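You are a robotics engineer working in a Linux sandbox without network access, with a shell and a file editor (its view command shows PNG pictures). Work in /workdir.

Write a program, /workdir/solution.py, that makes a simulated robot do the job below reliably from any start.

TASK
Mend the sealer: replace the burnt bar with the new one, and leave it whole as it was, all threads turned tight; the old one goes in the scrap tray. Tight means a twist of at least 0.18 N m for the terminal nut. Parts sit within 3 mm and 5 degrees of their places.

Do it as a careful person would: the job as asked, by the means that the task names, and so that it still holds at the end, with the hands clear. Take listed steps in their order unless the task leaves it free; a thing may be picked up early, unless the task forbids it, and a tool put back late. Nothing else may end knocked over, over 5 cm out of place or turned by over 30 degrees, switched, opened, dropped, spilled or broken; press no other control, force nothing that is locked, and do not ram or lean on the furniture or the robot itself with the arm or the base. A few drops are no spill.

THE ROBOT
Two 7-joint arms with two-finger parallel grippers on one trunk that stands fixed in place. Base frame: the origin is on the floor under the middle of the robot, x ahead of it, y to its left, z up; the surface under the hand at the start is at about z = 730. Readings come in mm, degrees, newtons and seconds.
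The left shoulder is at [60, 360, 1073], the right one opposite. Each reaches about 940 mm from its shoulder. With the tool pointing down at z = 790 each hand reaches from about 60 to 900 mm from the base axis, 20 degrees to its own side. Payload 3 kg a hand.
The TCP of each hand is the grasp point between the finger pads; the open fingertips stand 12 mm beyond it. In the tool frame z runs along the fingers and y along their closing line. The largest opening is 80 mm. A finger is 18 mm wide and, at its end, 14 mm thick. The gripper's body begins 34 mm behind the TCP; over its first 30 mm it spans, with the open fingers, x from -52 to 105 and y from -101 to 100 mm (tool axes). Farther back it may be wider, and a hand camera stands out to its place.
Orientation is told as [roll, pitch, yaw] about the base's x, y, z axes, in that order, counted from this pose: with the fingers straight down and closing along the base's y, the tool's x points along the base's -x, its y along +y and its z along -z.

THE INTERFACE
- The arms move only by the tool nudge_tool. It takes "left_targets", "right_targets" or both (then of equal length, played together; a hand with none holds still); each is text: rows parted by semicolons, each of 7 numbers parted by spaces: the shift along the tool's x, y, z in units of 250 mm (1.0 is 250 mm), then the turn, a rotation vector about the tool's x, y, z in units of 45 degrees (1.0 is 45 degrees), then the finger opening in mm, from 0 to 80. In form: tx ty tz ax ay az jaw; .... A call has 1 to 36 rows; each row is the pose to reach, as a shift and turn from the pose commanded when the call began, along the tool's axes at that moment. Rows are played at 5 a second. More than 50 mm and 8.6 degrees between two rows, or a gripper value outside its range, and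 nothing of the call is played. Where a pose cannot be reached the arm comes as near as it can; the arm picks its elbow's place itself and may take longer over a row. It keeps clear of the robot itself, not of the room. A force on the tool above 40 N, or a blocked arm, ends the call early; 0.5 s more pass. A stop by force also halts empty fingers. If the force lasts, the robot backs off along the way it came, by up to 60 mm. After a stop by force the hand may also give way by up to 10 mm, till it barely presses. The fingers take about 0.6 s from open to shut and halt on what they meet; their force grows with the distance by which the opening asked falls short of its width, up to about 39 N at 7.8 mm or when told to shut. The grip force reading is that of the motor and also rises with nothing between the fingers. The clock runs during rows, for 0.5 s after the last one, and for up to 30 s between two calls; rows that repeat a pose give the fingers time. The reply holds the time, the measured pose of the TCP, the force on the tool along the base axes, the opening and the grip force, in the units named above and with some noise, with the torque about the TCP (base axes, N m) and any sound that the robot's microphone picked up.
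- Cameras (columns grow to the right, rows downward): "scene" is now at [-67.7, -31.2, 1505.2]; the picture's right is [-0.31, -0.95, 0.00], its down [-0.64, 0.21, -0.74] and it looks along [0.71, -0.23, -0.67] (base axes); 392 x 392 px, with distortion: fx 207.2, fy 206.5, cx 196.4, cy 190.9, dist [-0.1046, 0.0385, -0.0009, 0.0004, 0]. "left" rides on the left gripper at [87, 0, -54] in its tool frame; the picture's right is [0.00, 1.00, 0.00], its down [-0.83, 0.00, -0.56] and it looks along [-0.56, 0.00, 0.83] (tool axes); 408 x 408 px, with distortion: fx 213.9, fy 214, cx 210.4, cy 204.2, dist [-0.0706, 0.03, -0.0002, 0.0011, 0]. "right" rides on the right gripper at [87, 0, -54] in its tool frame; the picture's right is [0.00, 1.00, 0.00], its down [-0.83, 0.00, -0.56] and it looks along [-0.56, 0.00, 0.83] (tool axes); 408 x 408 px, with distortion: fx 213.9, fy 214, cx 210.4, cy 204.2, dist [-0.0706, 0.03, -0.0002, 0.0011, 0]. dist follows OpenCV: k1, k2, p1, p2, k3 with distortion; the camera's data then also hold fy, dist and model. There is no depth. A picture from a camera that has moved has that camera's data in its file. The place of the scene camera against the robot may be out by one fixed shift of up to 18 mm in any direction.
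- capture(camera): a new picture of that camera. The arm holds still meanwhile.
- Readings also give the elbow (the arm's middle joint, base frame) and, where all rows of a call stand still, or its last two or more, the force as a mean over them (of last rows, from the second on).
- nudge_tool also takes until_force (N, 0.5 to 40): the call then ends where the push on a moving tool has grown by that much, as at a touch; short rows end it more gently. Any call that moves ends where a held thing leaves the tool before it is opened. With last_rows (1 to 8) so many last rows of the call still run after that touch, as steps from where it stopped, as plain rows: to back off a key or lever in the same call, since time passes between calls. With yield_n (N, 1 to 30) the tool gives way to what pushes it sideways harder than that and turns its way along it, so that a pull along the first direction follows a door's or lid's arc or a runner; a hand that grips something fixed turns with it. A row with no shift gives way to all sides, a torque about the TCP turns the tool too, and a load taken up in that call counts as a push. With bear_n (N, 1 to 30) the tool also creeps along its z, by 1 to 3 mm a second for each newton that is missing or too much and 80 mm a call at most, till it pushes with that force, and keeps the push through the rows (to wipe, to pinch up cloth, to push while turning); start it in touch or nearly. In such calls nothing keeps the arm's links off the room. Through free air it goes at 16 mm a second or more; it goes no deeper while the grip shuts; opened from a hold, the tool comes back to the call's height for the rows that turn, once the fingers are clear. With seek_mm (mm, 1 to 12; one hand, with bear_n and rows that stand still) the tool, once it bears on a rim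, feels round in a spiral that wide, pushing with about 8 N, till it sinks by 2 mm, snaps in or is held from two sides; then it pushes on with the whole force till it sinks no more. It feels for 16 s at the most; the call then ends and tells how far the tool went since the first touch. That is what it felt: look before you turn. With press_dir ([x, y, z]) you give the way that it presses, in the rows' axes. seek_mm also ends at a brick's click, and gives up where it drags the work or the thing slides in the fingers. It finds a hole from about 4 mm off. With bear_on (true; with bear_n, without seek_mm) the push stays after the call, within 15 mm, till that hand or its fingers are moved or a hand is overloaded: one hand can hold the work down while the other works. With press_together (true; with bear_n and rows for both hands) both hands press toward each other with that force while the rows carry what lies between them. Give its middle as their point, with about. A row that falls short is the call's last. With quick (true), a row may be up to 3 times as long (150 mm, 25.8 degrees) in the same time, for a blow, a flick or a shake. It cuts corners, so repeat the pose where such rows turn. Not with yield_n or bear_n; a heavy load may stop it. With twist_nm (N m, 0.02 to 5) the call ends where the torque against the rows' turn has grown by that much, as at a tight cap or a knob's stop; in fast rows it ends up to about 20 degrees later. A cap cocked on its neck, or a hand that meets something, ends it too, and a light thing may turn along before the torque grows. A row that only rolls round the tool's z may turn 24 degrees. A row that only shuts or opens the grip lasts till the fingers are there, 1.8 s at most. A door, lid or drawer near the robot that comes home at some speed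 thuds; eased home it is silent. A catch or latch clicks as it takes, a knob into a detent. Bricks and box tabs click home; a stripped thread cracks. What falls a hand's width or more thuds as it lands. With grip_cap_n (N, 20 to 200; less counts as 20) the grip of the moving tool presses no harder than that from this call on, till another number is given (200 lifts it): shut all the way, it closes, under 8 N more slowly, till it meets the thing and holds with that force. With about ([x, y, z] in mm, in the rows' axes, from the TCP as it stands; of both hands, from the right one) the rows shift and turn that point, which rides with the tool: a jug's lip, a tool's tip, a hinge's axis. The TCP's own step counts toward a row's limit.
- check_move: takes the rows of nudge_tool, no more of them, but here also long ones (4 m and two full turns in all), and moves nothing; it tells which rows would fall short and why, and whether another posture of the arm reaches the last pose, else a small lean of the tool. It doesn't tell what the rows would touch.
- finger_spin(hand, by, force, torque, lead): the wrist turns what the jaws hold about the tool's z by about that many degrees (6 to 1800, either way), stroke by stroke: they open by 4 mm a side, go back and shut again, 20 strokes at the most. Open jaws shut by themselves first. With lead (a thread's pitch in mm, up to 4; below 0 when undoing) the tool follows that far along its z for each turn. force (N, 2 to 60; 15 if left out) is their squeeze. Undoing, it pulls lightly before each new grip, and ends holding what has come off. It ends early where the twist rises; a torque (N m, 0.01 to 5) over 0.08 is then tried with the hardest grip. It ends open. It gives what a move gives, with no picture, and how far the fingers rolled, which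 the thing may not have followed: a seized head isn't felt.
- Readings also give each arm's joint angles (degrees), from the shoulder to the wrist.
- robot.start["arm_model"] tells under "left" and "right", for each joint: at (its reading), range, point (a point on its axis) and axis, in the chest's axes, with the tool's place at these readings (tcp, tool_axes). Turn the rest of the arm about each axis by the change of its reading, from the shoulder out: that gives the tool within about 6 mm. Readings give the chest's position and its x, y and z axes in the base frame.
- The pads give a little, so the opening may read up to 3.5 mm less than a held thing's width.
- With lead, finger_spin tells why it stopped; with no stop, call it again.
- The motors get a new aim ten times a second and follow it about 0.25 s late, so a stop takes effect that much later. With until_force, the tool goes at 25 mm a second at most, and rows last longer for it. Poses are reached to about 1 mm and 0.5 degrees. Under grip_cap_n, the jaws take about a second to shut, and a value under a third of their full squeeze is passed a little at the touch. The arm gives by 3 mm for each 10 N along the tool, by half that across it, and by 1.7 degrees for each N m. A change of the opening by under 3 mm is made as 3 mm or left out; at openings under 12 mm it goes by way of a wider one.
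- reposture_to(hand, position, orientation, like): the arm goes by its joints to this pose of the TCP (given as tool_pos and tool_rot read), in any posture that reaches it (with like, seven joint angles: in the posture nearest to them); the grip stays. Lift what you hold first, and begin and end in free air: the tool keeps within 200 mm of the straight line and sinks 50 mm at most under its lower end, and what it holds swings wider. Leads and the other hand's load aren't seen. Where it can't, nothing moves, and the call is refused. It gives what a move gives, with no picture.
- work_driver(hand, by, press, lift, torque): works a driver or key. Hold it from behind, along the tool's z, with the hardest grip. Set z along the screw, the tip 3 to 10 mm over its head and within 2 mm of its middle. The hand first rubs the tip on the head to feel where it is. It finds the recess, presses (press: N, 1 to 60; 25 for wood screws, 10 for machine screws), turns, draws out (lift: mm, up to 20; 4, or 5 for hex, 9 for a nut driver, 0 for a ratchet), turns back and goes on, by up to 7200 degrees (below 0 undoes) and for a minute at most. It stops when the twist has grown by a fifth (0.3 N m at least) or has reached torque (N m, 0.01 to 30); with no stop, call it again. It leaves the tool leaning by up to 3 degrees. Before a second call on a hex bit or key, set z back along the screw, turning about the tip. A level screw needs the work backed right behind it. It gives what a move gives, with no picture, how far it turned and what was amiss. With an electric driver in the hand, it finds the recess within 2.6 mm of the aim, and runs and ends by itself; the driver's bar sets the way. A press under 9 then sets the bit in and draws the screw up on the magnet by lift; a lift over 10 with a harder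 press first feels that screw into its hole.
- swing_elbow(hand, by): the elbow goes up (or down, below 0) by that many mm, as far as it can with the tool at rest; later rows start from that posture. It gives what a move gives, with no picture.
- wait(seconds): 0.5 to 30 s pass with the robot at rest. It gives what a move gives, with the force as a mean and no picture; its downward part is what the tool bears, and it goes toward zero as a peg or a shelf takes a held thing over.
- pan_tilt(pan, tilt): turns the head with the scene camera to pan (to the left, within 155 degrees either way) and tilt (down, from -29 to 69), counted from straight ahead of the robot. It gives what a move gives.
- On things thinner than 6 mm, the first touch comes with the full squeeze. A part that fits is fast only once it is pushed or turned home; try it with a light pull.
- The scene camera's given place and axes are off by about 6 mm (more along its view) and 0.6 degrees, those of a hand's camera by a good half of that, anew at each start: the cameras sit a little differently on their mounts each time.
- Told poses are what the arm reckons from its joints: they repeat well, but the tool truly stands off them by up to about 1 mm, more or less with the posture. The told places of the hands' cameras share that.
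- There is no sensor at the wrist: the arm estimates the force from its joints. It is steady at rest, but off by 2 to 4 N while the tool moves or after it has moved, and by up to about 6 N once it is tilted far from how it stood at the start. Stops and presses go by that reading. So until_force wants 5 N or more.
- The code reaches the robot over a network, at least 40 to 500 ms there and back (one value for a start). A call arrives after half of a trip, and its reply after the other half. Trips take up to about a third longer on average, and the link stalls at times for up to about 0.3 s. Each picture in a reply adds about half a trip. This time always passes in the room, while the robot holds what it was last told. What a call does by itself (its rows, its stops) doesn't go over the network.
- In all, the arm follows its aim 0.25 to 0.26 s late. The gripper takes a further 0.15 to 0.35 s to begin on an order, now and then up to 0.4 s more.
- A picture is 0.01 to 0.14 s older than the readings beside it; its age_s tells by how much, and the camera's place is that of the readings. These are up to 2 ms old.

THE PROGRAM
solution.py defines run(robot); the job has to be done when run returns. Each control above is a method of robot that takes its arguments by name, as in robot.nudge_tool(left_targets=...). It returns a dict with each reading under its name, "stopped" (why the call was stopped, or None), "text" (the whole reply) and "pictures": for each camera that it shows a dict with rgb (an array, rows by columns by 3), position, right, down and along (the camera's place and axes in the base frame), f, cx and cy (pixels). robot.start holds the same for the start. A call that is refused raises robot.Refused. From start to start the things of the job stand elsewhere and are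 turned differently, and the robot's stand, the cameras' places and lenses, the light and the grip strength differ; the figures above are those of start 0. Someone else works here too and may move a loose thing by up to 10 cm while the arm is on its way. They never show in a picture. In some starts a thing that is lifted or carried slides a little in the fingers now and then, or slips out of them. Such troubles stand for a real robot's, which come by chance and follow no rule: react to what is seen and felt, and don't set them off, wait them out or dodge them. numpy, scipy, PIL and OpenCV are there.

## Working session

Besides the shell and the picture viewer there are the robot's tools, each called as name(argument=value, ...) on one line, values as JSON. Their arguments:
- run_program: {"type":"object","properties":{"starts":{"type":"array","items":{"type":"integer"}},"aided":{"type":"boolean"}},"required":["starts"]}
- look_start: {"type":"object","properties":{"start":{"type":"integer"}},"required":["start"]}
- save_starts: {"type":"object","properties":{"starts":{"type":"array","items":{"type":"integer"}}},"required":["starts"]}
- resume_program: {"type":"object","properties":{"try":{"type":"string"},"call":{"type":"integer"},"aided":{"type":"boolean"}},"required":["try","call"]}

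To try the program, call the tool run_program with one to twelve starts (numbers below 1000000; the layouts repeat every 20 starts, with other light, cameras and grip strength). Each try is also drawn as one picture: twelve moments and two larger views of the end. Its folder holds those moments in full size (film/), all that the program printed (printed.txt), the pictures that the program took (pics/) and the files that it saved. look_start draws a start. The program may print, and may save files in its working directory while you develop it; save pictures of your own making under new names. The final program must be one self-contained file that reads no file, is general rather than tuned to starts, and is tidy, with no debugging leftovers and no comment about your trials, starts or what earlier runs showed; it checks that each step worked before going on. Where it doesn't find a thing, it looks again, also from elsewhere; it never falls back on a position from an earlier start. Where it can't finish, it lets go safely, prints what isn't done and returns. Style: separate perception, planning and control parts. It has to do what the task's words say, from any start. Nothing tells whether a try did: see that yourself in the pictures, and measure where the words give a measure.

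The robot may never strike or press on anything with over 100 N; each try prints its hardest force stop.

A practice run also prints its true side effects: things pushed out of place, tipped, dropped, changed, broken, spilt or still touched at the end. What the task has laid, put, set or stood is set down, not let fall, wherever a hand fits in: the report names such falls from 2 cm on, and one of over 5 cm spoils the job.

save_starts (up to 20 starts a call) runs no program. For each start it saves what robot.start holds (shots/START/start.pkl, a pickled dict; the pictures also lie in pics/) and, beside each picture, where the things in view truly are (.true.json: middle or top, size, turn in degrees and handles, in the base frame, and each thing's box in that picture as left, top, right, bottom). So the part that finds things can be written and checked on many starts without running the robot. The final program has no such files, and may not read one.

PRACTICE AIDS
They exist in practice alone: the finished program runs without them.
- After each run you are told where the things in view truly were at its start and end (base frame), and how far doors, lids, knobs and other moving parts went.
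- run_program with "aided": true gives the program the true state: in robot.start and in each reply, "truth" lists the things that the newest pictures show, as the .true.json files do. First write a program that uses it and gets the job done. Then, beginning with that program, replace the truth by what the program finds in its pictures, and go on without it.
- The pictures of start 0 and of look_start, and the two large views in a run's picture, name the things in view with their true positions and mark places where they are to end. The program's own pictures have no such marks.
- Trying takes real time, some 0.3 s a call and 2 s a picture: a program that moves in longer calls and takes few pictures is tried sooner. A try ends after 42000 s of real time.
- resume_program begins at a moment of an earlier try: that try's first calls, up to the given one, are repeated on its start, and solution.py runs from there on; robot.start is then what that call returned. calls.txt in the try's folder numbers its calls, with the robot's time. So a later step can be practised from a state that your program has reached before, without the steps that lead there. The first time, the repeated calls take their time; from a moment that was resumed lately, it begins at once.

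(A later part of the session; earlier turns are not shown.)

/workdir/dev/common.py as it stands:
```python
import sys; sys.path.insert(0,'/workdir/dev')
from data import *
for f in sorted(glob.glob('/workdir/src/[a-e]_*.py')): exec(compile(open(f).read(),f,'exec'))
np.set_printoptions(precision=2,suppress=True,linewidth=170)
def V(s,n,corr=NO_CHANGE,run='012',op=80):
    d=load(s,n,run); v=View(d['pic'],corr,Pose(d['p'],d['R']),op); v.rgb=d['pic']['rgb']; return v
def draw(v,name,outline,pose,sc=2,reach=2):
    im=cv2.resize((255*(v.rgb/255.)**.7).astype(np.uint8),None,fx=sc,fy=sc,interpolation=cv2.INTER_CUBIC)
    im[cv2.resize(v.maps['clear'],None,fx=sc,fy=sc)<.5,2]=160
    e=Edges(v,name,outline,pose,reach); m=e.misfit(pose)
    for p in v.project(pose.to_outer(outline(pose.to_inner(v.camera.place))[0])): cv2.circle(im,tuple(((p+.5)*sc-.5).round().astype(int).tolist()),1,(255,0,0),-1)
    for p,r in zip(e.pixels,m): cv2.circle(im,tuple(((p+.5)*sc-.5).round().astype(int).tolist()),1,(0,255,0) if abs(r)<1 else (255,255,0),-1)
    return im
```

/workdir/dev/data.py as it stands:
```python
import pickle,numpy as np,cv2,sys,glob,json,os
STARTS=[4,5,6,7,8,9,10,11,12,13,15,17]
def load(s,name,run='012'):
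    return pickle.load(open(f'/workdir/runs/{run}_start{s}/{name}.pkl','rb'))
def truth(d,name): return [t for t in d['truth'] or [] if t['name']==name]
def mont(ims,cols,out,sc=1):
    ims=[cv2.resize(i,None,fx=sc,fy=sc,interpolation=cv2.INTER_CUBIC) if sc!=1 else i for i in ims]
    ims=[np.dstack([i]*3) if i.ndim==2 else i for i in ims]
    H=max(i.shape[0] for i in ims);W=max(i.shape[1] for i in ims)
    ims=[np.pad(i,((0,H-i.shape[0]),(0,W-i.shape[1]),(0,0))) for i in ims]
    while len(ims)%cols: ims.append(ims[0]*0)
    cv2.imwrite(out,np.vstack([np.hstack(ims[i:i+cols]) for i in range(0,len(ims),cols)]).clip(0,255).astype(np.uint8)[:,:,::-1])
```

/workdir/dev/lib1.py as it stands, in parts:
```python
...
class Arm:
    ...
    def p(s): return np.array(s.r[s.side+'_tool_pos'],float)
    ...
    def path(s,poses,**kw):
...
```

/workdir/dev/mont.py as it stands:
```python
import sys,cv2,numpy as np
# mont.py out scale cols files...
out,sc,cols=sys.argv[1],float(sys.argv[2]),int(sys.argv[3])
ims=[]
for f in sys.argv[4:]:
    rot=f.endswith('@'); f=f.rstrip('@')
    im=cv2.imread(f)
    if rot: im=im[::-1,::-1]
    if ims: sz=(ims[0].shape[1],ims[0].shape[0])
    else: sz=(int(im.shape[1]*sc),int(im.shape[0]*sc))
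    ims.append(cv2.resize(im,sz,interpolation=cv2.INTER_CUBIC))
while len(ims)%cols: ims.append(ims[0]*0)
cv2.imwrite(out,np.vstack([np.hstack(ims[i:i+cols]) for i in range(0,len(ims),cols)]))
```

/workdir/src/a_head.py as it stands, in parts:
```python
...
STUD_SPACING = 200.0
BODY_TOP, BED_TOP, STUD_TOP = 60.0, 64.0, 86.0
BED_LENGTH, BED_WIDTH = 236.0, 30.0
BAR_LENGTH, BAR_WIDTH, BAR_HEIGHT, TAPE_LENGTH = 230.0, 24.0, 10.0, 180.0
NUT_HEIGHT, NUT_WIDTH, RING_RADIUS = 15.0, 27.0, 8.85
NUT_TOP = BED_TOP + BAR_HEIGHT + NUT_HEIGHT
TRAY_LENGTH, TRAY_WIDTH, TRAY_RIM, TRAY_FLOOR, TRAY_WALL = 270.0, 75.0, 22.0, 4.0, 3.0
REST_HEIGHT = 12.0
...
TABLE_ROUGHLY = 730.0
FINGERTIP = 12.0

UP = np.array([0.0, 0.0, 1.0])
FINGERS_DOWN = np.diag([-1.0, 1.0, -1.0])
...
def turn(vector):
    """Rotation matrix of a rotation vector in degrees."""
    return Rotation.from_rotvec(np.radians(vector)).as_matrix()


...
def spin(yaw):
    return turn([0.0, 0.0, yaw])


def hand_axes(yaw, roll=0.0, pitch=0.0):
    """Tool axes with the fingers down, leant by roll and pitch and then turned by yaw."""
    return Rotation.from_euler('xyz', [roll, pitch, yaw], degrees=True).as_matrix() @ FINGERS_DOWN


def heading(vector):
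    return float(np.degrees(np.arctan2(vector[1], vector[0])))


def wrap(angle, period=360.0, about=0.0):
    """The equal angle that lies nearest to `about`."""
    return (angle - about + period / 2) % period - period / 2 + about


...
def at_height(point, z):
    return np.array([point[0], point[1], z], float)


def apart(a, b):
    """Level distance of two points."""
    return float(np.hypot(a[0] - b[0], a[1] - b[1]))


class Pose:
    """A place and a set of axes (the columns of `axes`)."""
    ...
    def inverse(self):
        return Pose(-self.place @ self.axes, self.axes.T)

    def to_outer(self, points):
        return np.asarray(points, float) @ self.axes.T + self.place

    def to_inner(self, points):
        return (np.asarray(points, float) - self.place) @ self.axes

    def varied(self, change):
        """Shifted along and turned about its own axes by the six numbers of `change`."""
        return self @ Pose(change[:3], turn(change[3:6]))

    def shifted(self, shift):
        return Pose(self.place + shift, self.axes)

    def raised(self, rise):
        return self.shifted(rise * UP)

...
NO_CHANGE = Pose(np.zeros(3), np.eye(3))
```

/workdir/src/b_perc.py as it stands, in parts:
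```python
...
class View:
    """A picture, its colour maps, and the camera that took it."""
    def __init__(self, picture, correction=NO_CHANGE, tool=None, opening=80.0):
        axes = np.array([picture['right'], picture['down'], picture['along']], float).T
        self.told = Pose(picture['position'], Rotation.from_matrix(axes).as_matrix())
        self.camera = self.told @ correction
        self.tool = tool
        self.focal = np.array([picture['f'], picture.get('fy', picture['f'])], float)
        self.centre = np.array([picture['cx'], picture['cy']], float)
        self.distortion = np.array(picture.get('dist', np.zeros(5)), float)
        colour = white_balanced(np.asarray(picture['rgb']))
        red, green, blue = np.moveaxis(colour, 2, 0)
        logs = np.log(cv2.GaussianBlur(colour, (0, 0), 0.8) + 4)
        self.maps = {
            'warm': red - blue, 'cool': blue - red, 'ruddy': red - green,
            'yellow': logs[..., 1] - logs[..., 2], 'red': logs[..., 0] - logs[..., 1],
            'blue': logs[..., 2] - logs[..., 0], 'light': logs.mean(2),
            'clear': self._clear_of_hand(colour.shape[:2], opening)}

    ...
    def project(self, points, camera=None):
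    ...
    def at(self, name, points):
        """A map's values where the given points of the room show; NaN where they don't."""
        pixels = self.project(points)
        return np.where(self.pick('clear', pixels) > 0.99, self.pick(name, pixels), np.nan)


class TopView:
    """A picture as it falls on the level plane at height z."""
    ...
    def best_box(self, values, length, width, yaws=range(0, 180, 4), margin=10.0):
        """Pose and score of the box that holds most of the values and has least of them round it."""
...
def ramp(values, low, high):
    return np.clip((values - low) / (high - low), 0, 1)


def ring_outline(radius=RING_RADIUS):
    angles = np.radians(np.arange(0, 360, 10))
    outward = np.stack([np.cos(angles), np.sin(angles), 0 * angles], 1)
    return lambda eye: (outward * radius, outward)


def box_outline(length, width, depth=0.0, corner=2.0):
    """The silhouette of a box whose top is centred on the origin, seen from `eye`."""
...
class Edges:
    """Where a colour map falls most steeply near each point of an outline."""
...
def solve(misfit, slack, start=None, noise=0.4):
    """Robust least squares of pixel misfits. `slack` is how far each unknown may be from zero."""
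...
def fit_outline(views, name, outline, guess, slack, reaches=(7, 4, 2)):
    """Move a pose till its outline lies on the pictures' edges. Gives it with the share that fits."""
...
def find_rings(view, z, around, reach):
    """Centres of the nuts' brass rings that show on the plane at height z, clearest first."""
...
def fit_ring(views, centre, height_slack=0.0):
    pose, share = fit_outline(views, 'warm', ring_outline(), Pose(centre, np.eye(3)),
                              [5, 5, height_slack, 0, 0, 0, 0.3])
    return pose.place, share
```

```bash
cd /workdir && cat > /tmp/t5.py <<'E'
exec(open('/workdir/dev/common.py').read())
cal=pickle.load(open('/tmp/cal.pkl','rb')); ims=[]
def boxes(S):
    B=[(S@Pose([-36,0,-34],np.eye(3)),[166,42,30]),(S@Pose([0,0,-2],np.eye(3)),[120,16,2]),(S@Pose([-178,0,24],np.eye(3)),[24,24,28]),
     (S@Pose([-175,0,40],turn([0,-10,0]))@Pose([0,0,125],np.eye(3)),[20,20,140])]
    return B
def wire(v,B,sc=2):
    im=cv2.resize((255*(v.rgb/255.)**.7).astype(np.uint8),None,fx=sc,fy=sc,interpolation=cv2.INTER_CUBIC)
    for P,h in B:
        C=np.array(list(itertools.product((-1,1),repeat=3)))
        for a,b in itertools.combinations(C,2):
            if (a!=b).sum()==1:
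                q=P.to_outer(np.linspace(a,b,20)*h); q=q[v.camera.to_inner(q)[:,2]>10]
                if len(q)>1: cv2.polylines(im,[((v.project(q)+.5)*sc-.5).clip(-3000,3000).round().astype(np.int32)],False,(255,255,0),1)
    return im
for s,n in ((13,'v3'),(13,'survey'),(12,'survey'),(13,'v1')):
    x,N=cal[s]; corr=NO_CHANGE.varied(x); S=Pose(at_height((N[0]+N[1])/2,794),spin(heading(N[1]-N[0])))
    ims.append(wire(V(s,n,corr),boxes(S)))
mont(ims,2,'/workdir/v/a.png')
E
python3 /tmp/t5.py; ls runs/010_start0/film | head -20
```

```text
00_0s.png
01_21s.png
02_45s.png
03_61s.png
04_77s.png
05_89s.png
06_120s.png
07_143s.png
08_165s.png
09_187s.png
10_221s.png
11_237s.png
```

View /workdir/v/a.png

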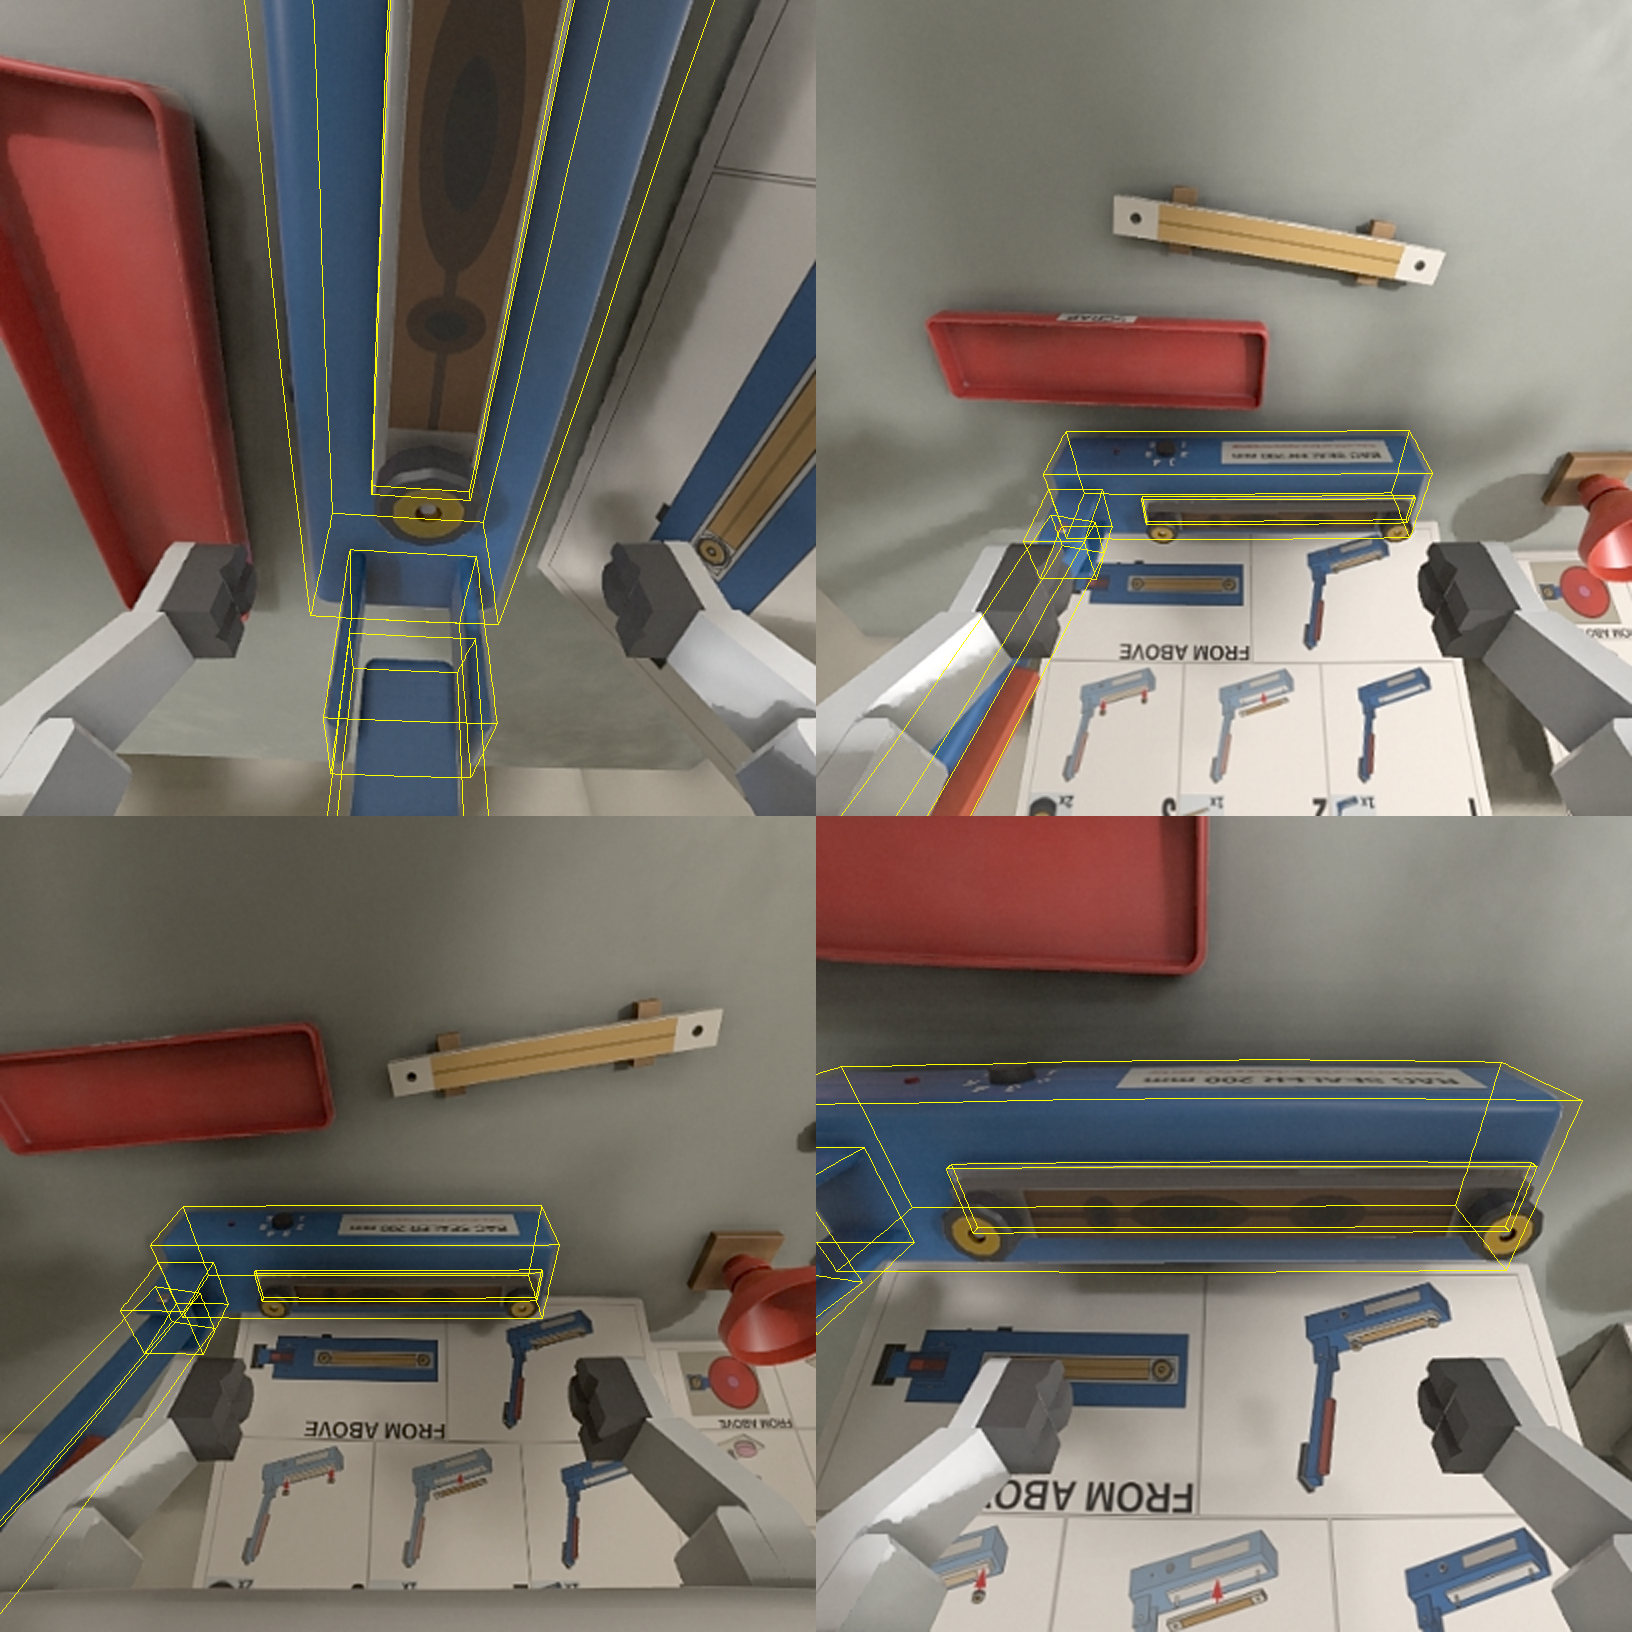

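```bash
cd /workdir && python3 -c "
import cv2
print(cv2.imread('runs/010_start0/film/07_143s.png').shape)" && python3 dev/mont.py v/a.png 1.0 2 runs/010_start0/film/{02_45s,05_89s,07_143s,11_237s}.png
```

```text
(400, 640, 3)
```

View /workdir/v/a.png

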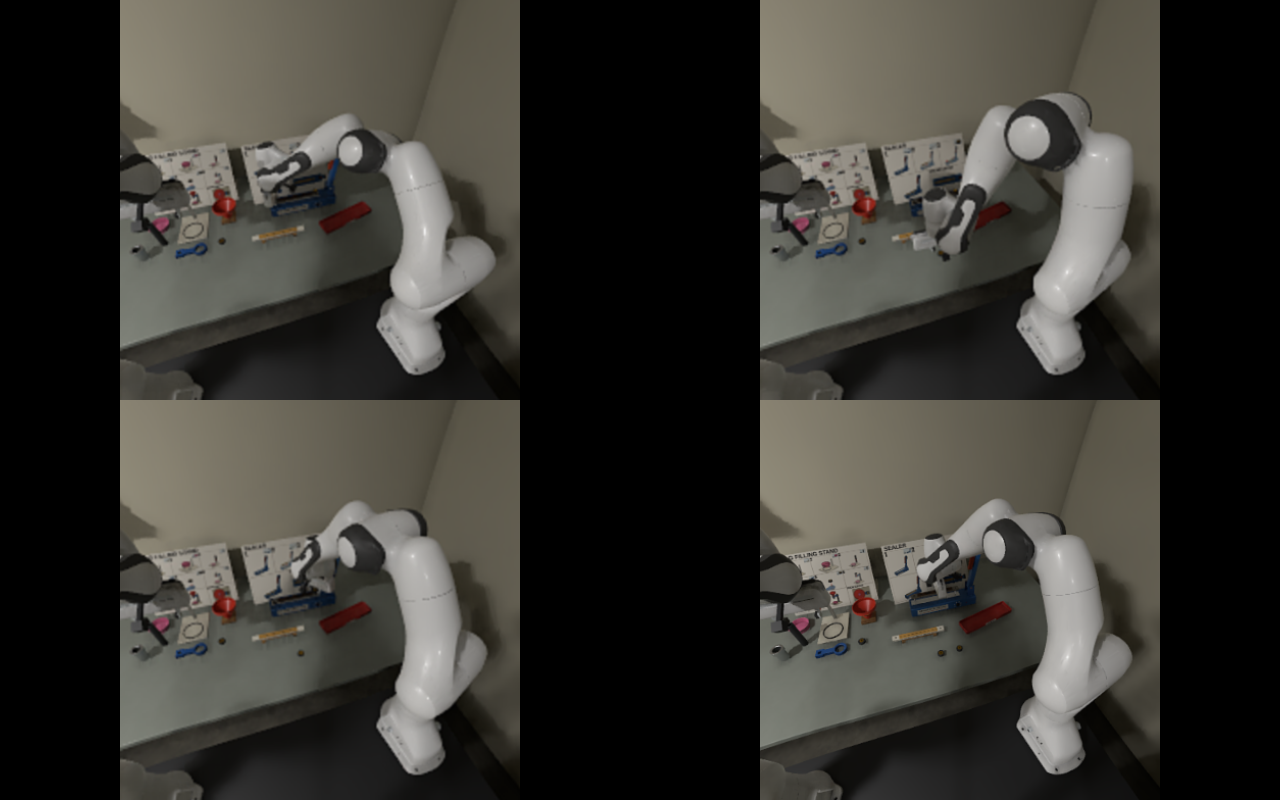

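```bash
cd /workdir && sed -i 's/BED_LENGTH, BED_WIDTH = 236.0, 30.0/BED_LENGTH, BED_WIDTH = 240.0, 32.0/' src/a_head.py && python3 - <<'E'
import re
s=open('/workdir/src/b_perc.py').read()
s=s.replace("'warm': red - blue, 'cool': blue - red, 'ruddy': red - green,","'warm': red - blue, 'unblue': np.minimum(red - blue, 0), 'ruddy': red - green,")
open('/workdir/src/b_perc.py','w').write(s)
E
cat > src/c_find.py <<'E'


def calibrate(sightings, centres):
    """Adjust the hand camera's mount and the nuts' centres together, so that all sightings agree.

    A sighting is the number of a nut and the edges of its ring in one picture. Gives the correction
    of the mount, the centres, and the share of the edges that fit.
    """
    def moved(values, k):
        return centres[k] + [values[7 + 2 * k], values[8 + 2 * k], 0]

    def misfit(values):
        return np.concatenate([edges.misfit(Pose(moved(values, k), np.eye(3)), edges.view.told.varied(values), values[6])
                               for k, edges in sightings])
    slack = [5, 5, 8, 0.5, 0.5, 0.5, 0.3] + [20] * 2 * len(centres)
    values = solve(misfit, slack, solve(misfit, slack))
    return NO_CHANGE.varied(values), [moved(values, k) for k in range(len(centres))], np.mean(abs(misfit(values)) < 1)


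def sight_ring(view, near):
    """The edges of the brass ring that shows nearest to a point, or None."""
    for centre in sorted(find_rings(view, near[2], near, 45), key=lambda centre: apart(centre, near)):
        centre, share = fit_ring([view], centre, height_slack=6)
        if share > 0.7:
            return Edges(view, 'warm', ring_outline(), Pose(centre, np.eye(3)), 2)
    return None


def sealer_between(inner, outer):
    """The sealer's frame: on the middle of its bed, x from the hinge toward the free end."""
    return Pose((inner + outer) / 2 - (NUT_TOP - BED_TOP) * UP, spin(heading(outer - inner)))


def find_blue(view, table, around, reach):
    """Middle of the biggest blue thing of a sealer's size, or None."""
    top = TopView(view, table + BODY_TOP / 2, around, reach, cell=4.0)
    score, pose = top.best_box(ramp(top['blue'], 0.3, 0.7), 330, 100, range(0, 180, 15), margin=30)
    return pose.place if score > 0.2 else None


def find_sealer_by_nuts(view, table, around):
    """The sealer's frame from two rings at the studs' spacing that have its blue body under them."""
    flanks = [(x, y, -4) for x in range(-100, 101, 20) for y in (-30, 30)]
    hinge = [(x, y, -4) for x in (-145, -160, -175) for y in (-30, 30)]
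    best = (0.8, None)
    for inner, outer in itertools.permutations(find_rings(view, table + NUT_TOP, around, 320), 2):
        if abs(apart(inner, outer) - STUD_SPACING) < 14:
            frame = sealer_between(inner, outer)
            score = sum(np.mean(view.at('blue', frame.to_outer(points)) > 0.5) for points in (flanks, hinge))
            best = max(best, (score, frame), key=lambda pair: pair[0])
    return best[1]


def fit_bed(views, guess, reaches=(7, 4, 2)):
    return fit_outline(views, 'unblue', box_outline(BED_LENGTH, BED_WIDTH, BED_TOP - BODY_TOP), guess,
                       [4, 4, 0, 0, 0, 2, 0.5], reaches)


def find_tray(view, table, around, reach):
    """The scrap tray's frame, on the middle of its rim, or None."""
    top = TopView(view, table + TRAY_RIM / 2, around, reach, cell=3.0)
    score, guess = top.best_box(ramp(top['red'], 0.5, 0.9), TRAY_LENGTH, TRAY_WIDTH + 8, margin=15)
    if score < 0.45:
        return None
    pose, share = fit_outline([view], 'ruddy', box_outline(TRAY_LENGTH, TRAY_WIDTH, TRAY_RIM, corner=10),
                              guess.raised(TRAY_RIM / 2), [10, 10, 0, 0, 0, 4, 1], (10, 5, 3))
    return pose if share > 0.5 else None


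def fit_tape(views, guess, slack, reaches=(7, 4, 2)):
    return fit_outline(views, 'warm', box_outline(TAPE_LENGTH, BAR_WIDTH), guess, slack, reaches)


def find_new_bar(view, z, around, reach):
    """The new bar's frame, on the middle of its taped face, or None."""
    top = TopView(view, z, around, reach)
    light = top['light'] - np.median(top['light'][top.seen]) if top.seen.any() else top['light']
    tan = ramp(top['yellow'], 0.2, 0.45) * ramp(top['red'], 0.55, 0.4) * ramp(light, -0.6, 0.0)
    score, guess = top.best_box(tan, TAPE_LENGTH, BAR_WIDTH, range(0, 180, 3))
    if score < 0.3:
        return None
    pose, share = fit_tape([view], guess, [8, 8, 0, 0, 0, 3, 0.3])
    return pose if share > 0.6 else None
E
cat > /tmp/t6.py <<'E'
exec(open('/workdir/dev/common.py').read())
cal=pickle.load(open('/tmp/cal.pkl','rb')); ims=[]
for s in STARTS:
    d=load(s,'survey'); T=sorted([np.array(t['centre']) for t in truth(d,'terminal nut')],key=lambda p:p[1])
    sc=View(load(s,'scene')['pic']); bl=find_blue(sc,730,[600,-100],450)
    S0=find_sealer_by_nuts(V(s,'survey'),730,[600,-150])
    if S0 is None: print(s,'no sealer',bl); continue
    nuts=[S0.to_outer([x,0,25]) for x in(-100,100)]
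    sg=[(k,sight_ring(V(s,n),nuts[k])) for n,k in (('v1',0),('v1',1),('v2',1),('v3',0),('v4',1),('v5',1),('v6',0))]
    corr,N,sh=calibrate([q for q in sg if q[1]],nuts); S=sealer_between(*N); cal[s]=(corr,S)
    v=V(s,'survey',corr); tr=find_tray(v,730,[500,-200],350); b=find_new_bar(v,752,[500,-150],300)
    e=lambda P,n:(np.r_[(P.place-truth(d,n)[0]['centre'])[:2],wrap(P.yaw-truth(d,n)[0]['yaw'],180)] if P else None)
    B,bs=fit_bed([V(s,n,corr) for n in('v2','v6')],S)
    b0=V(s,'b0',corr,op=45); b1=find_new_bar(b0,752,b.place,150)
    print(s,bl,sum(q[1] is not None for q in sg),'%.2f'%sh,'sp %.1f'%apart(*N),'tray',e(tr,'scrap tray'),'bar',e(b,'new bar'),e(b1,'new bar'),'bed',(S.inverse()@B).place[:2],round(wrap(B.yaw-S.yaw),2),round(bs,2))
pickle.dump({k:(c.place,c.axes,S.place,S.axes) for k,(c,S) in cal.items() if isinstance(c,Pose)},open('/tmp/cal2.pkl','wb'))
E
time python3 /tmp/t6.py
```

```text
4 [ 658. -226.  760.] 6 1.00 sp 200.2 tray [ 0.81 -0.6  -0.07] bar [0.12 4.58 0.09] [ 0.38 -2.93 -0.  ] bed [ 0.38 -0.12] 0.02 0.78
5 [ 686. -178.  760.] 7 0.99 sp 200.6 tray [-0.51  1.87 -0.47] bar [-1.39  5.63 -0.06] [ 0.09 -5.59 -0.16] bed [ 3.79 -0.03] -0.04 0.74
6 [ 670. -194.  760.] 7 0.99 sp 200.2 tray [0.33 1.02 0.29] bar [ 1.89 -3.78 -0.33] [ 2.8  -5.12 -0.44] bed [ 7.35 -0.29] -0.09 0.63
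7 [ 690. -194.  760.] 7 1.00 sp 199.8 tray [0.13 1.27 0.2 ] bar [ 2.1   4.21 -0.02] [-3.25 -3.24 -0.08] bed [ 1.49 -0.03] -0.05 0.82
8 [ 666. -198.  760.] 6 0.97 sp 200.1 tray [ 0.14 -0.9   0.11] bar [ 0.26 -5.63 -0.67] [-0.26  4.18 -0.78] bed [-0.63  0.01] 0.03 0.56
9 [ 622. -182.  760.] 7 1.00 sp 199.8 tray [ 0.4  -0.47 -0.07] bar [ 2.14  3.86 -0.14] [ 2.4   4.47 -0.21] bed [-0.13 -0.22] -0.02 0.75Traceback (most recent call last):
  File "/tmp/t6.py", line 14, in <module>
    b0=V(s,'b0',corr,op=45); b1=find_new_bar(b0,752,b.place,150)
  File "<string>", line 6, in V
  File "/workdir/dev/data.py", line 4, in load
    return pickle.load(open(f'/workdir/runs/{run}_start{s}/{name}.pkl','rb'))
                       ~~~~^^^^^^^^^^^^^^^^^^^^^^^^^^^^^^^^^^^^^^^^^^^^^^^^^
FileNotFoundError: [Errno 2] No such file or directory: '/workdir/runs/012_start10/b0.pkl'

real	0m6.213s
user	0m6.256s
sys	0m0.148s
```

```bash
cd /workdir && cat > /tmp/t7.py <<'E'
exec(open('/workdir/dev/common.py').read())
cal=pickle.load(open('/tmp/cal2.pkl','rb')) if os.path.exists('/tmp/cal2.pkl') else None
cal=pickle.load(open('/tmp/cal.pkl','rb'))
for s in STARTS[:-1]:
    corr=NO_CHANGE.varied(cal[s][0]); v=V(s,'survey',corr); d=load(s,'survey'); t=truth(d,'new bar')[0]
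    P=Pose(at_height(t['centre'],752),spin(t['yaw'])); e=Edges(v,'warm',box_outline(170,24),P,5)
    m=e.misfit(P); k=(e.misfit(P,growth=.1)-m)/.1; mm=-m/k
    o=[np.median(mm[e.outward@a>.5]) for a in ([1,0,0],[-1,0,0],[0,1,0],[0,-1,0])]
    print(s,170+o[0]+o[1],24+o[2]+o[3])
E
python3 /tmp/t7.py
```

```text
4 169.71525879533993 22.775285188625958
5 169.44041468957286 23.340152809725925
6 169.41639377365152 22.926310514865825
7 169.88034614391634 23.429589548374423
8 169.1728151769805 22.652665495891718
9 169.87525876727975 22.719936045187715
10 169.39777092983707 22.554020034147477
11 169.27455776825525 23.33548119741895
12 170.08162995949718 22.70252011810139
13 169.72600248795476 22.811233344119483
15 169.81529651765229 22.731422454669076
```

```bash
cd /workdir && python3 - <<'E'
s=open('/workdir/src/a_head.py').read()
s=s.replace("BAR_LENGTH, BAR_WIDTH, BAR_HEIGHT, TAPE_LENGTH = 230.0, 24.0, 10.0, 180.0","BAR_LENGTH, BAR_WIDTH, BAR_HEIGHT = 230.0, 24.0, 10.0\nTAPE_LENGTH, TAPE_WIDTH = 170.0, 23.4")
s=s.replace("FINGERTIP = 12.0\n","FINGERTIP = 12.0\nSHOULDER = np.array([60.0, -360.0])\n")
open('/workdir/src/a_head.py','w').write(s)
s=open('/workdir/src/c_find.py').read()
s=s.replace("box_outline(TAPE_LENGTH, BAR_WIDTH)","box_outline(TAPE_LENGTH, TAPE_WIDTH)")
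open('/workdir/src/c_find.py','w').write(s)
E
cat > src/d_plan.py <<'E'


# ============================================================================ planning

def yaw_range(place):
    """The yaws that the right wrist can take over a place."""
    bearing = heading(place[:2] - SHOULDER)
    return bearing - 113, bearing + 195


def hand_at(place, yaw, roll=0.0, pitch=0.0):
    return Pose(place, hand_axes(yaw, roll, pitch))


def hand_angles(tool):
    """Yaw, roll and pitch of a tool pose, the yaw counted the way the wrist winds."""
    roll, pitch, yaw = Rotation.from_matrix(tool.axes @ FINGERS_DOWN).as_euler('xyz', degrees=True)
    return np.array([wrap(yaw, about=np.mean(yaw_range(tool.place))), roll, pitch])


def line(start, goal, step, angle_step):
    """Evenly spaced tool poses from just after `start` to `goal`."""
    first, last = hand_angles(start), hand_angles(goal)
    count = int(np.ceil(max(np.linalg.norm(goal.place - start.place) / step,
                            np.linalg.norm(last - first) / angle_step, 1) - 1e-6))
    return [hand_at(start.place + t * (goal.place - start.place), *(first + t * (last - first)))
            for t in np.linspace(0, 1, count + 1)[1:]]


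def box_surface(low, high, spacing):
    steps = [np.linspace(a, b, int(np.ceil((b - a) / spacing)) + 1) for a, b in zip(low, high)]
    grid = np.stack(np.meshgrid(*steps, indexing='ij'), -1).reshape(-1, 3)
    return grid[(np.isclose(grid, low) | np.isclose(grid, high)).any(1)]


HAND_BODY = np.vstack([box_surface((-35, -103, -100), (35, 103, -34), 9),
                       box_surface((-52, -45, -110), (108, 45, -34), 12),
                       box_surface((-60, -60, -330), (60, 60, -100), 24)])
BAR_SHAPE = box_surface((-BAR_LENGTH / 2, -BAR_WIDTH / 2, -BAR_HEIGHT), (BAR_LENGTH / 2, BAR_WIDTH / 2, 0), 8)
NUT_SHAPE = box_surface((-14, -14, -NUT_HEIGHT), (14, 14, 0), 8)


def finger_points(opening):
    pad = box_surface((-9, opening / 2, -12), (9, opening / 2 + 14, FINGERTIP), 6)
    link = box_surface((-11, opening / 2 + 4, -34), (11, opening / 2 + 24, -20), 8)
    finger = np.vstack([pad, link])
    return np.vstack([finger, finger * [1, -1, 1]])


def box(frame, low, high):
    low, high = np.array(low, float), np.array(high, float)
    return frame @ Pose((low + high) / 2, np.eye(3)), (high - low) / 2


def distance_to(boxes, points):
    """Each point's distance from the nearest box; below zero inside one."""
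    nearest = np.full(points.shape[:-1], np.inf)
    for frame, half in boxes:
        beyond = abs(frame.to_inner(points)) - half
        nearest = np.minimum(nearest, np.linalg.norm(np.maximum(beyond, 0), axis=-1) + np.minimum(beyond.max(-1), 0))
    return nearest


class Bench:
    """What is known of the things on the table, and the room that they leave."""

    def __init__(self):
        self.table = TABLE_ROUGHLY
        self.sealer = self.tray = self.rest = None
        self.bar_on_sealer = True
        self.nut_on_stud = [True, True]
        self.loose_bars = {}
        self.loose_nuts = {}
        self.clutter = []

    def stud(self, k, height=NUT_TOP):
        """A point on the axis of the inner (0) or outer (1) stud, so high over the table."""
        return self.sealer.to_outer([(k - 0.5) * STUD_SPACING, 0, height - BED_TOP])

    @property
    def front(self):
        """The level direction from the sealer toward the robot."""
        side = self.sealer.axes[:, 1]
        return -side * np.sign(side @ self.sealer.place)

    def boxes(self, without=()):
        boxes = {}
        if self.sealer:
            frame, bar = self.sealer, BAR_HEIGHT * self.bar_on_sealer
            press_arm = frame @ Pose([-175, 0, 40], turn([0, -10, 0]))
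            boxes['sealer'] = [box(frame, (-202, -42, -BED_TOP), (130, 42, -4)),
                               box(frame, (-110, -49, -50), (-70, 49, -18)),
                               box(frame, (-120, -16, -4), (120, 16, 0)), box(frame, (-115, -12, 0), (115, 12, bar)),
                               box(frame, (-202, -24, -4), (-154, 24, 52)), box(press_arm, (-25, -20, 0), (20, 20, 270))]
            for k, x in enumerate((-STUD_SPACING / 2, STUD_SPACING / 2)):
                radius, top = (14, NUT_TOP) if self.nut_on_stud[k] else (3, STUD_TOP)
                boxes['sealer'].append(box(frame, (x - radius, -radius, 0), (x + radius, radius, top - BED_TOP)))
        if self.tray:
            x, y, z, wall = TRAY_LENGTH / 2, TRAY_WIDTH / 2, -TRAY_RIM, TRAY_WALL
            boxes['tray'] = [box(self.tray, low, high) for low, high in (
                ((-x, -y, z), (x, y, z + TRAY_FLOOR)), ((-x, -y, z), (wall - x, y, 0)), ((x - wall, -y, z), (x, y, 0)),
                ((-x, -y, z), (x, wall - y, 0)), ((-x, y - wall, z), (x, y, 0)))]
        if self.rest:
            boxes['rest'] = [box(self.rest, (-80, -8, -REST_HEIGHT), (80, 8, 0))] + [
                box(self.rest, (x - 10, -23, -REST_HEIGHT), (x + 10, 23, 0)) for x in (-70, 70)]
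        for name, frame in self.loose_bars.items():
            boxes[name] = [box(frame, BAR_SHAPE.min(0), BAR_SHAPE.max(0))]
        for name, frame in self.loose_nuts.items():
            boxes[name] = [box(frame, NUT_SHAPE.min(0), NUT_SHAPE.max(0))]
        boxes['clutter'] = self.clutter
        return [each for name, group in boxes.items() if name not in without for each in group]

    def room(self, tools, points, without=()):
        """The least distance that points fixed to the tool keep from all things at these poses."""
        boxes, least = self.boxes(without), np.inf
        for tool in tools:
            spots = tool.to_outer(points)
            least = min(least, distance_to(boxes, spots).min(), spots[:, 2].min() - self.table)
        return least

    def route(self, start, goal, points, margin=9.0):
        """Corner poses of the shortest way over and round all things, or None."""
        margin = min(margin, self.room([start, goal], points) - 0.5)
        low, back = max(start.place[2], goal.place[2]), self.front if self.sealer else -np.eye(3)[0]
        ways = [[goal]]
        for rise, out, late in itertools.product((0, 15, 35, 60, 100, 150), (0, 50, 110, 190), (0, 1)):
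            first, last = (Pose(at_height(end.place, low + rise), end.axes) for end in (start, goal))
            corner = Pose((last if late else first).place + out * back, (first if late else last).axes)
            ways.append([first, last, goal] if not out else
                        [first, first.shifted(out * back), corner, last.shifted(out * back), last, goal])

        def length(way):
            return sum(np.linalg.norm(b.place - a.place) for a, b in zip([start] + way, way))
        for way in sorted(ways, key=length):
            poses = (pose for a, b in zip([start] + way, way) for pose in line(a, b, 10, 6))
            if all(self.room([pose], points) >= margin for pose in poses):
                return way
        return None
E
cat > /tmp/t8.py <<'E'
exec(open('/workdir/dev/common.py').read())
import time
def layout(s):
    T={}
    for f in glob.glob(f'/workdir/shots/{s}/pics/*.true.json'):
        for t in json.load(open(f))['things']: T.setdefault(t['name'],t)
    B=Bench(); B.sealer=Pose(at_height(np.array(T['bag sealer']['centre'][:2])+[3,36],794),spin(90))
    t=T['scrap tray']; B.tray=Pose(at_height(t['centre'],752),spin(t['yaw']+180))
    t=T['new bar']; bar=Pose(at_height(t['centre'],752),spin(t['yaw']+180)); B.rest=bar.raised(-10); B.loose_bars['new']=bar
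    return B
if __name__=='__main__':
  for s in range(20):
    B=layout(s); B.nut_on_stud=[False,False]; B.bar_on_sealer=False; bar=B.loose_bars['new']
    def best(fr,z,need):
        C=[]
        for roll in (0,3,6,9,12,15,18,22,26):
            for off in (0,-10,10,-20,20,-30,30,-40,40):
                for sg in (1,-1):
                    C.append((roll+abs(off)*.3,roll*sg,off))
        for c,roll,off in sorted(C):
            t=hand_at(at_height(fr.to_outer([off,0,0]),z),fr.yaw,roll)
            if B.room([t],HAND_BODY)>need: return roll,off
    print(s,'bar',best(bar,755,4),best(bar,752.5,4),'tray',best(B.tray,747.5,6))
E
time python3 /tmp/t8.py
```

```text
0 bar (0, 0) (0, 0) tray (-9, 0)
1 bar (-9, -30) (-9, -30) tray (0, 0)
2 bar (-6, 0) (-9, 0) tray (0, 0)
3 bar (-6, 0) (-6, 0) tray (-9, 0)
4 bar (0, 0) (0, 0) tray (0, 0)
5 bar (0, 0) (0, 0) tray (-12, 0)
6 bar (0, 0) (0, 0) tray (0, 0)
7 bar (0, 0) (0, 0) tray (0, 0)
8 bar (0, 0) (0, 0) tray (0, -40)
9 bar (0, 0) (0, 0) tray (0, 0)
10 bar (-3, 0) (-6, 0) tray (0, 0)
11 bar (0, 0) (0, 0) tray (-12, 0)
12 bar (0, 0) (0, 0) tray (0, 0)
13 bar (0, 0) (0, 0) tray (-12, 0)
14 bar (-6, 0) (-6, 0) tray (-9, 0)
15 bar (0, 0) (0, 0) tray (-12, 0)
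16 bar (-3, 0) (-6, 0) tray (0, 0)
17 bar (-3, 0) (-6, 0) tray (0, 0)
18 bar (-3, 0) (-6, 0) tray (0, 0)
19 bar (0, 0) (0, 0) tray (-12, 30)
real	0m1.824s
user	0m1.967s
sys	0m0.036s
```

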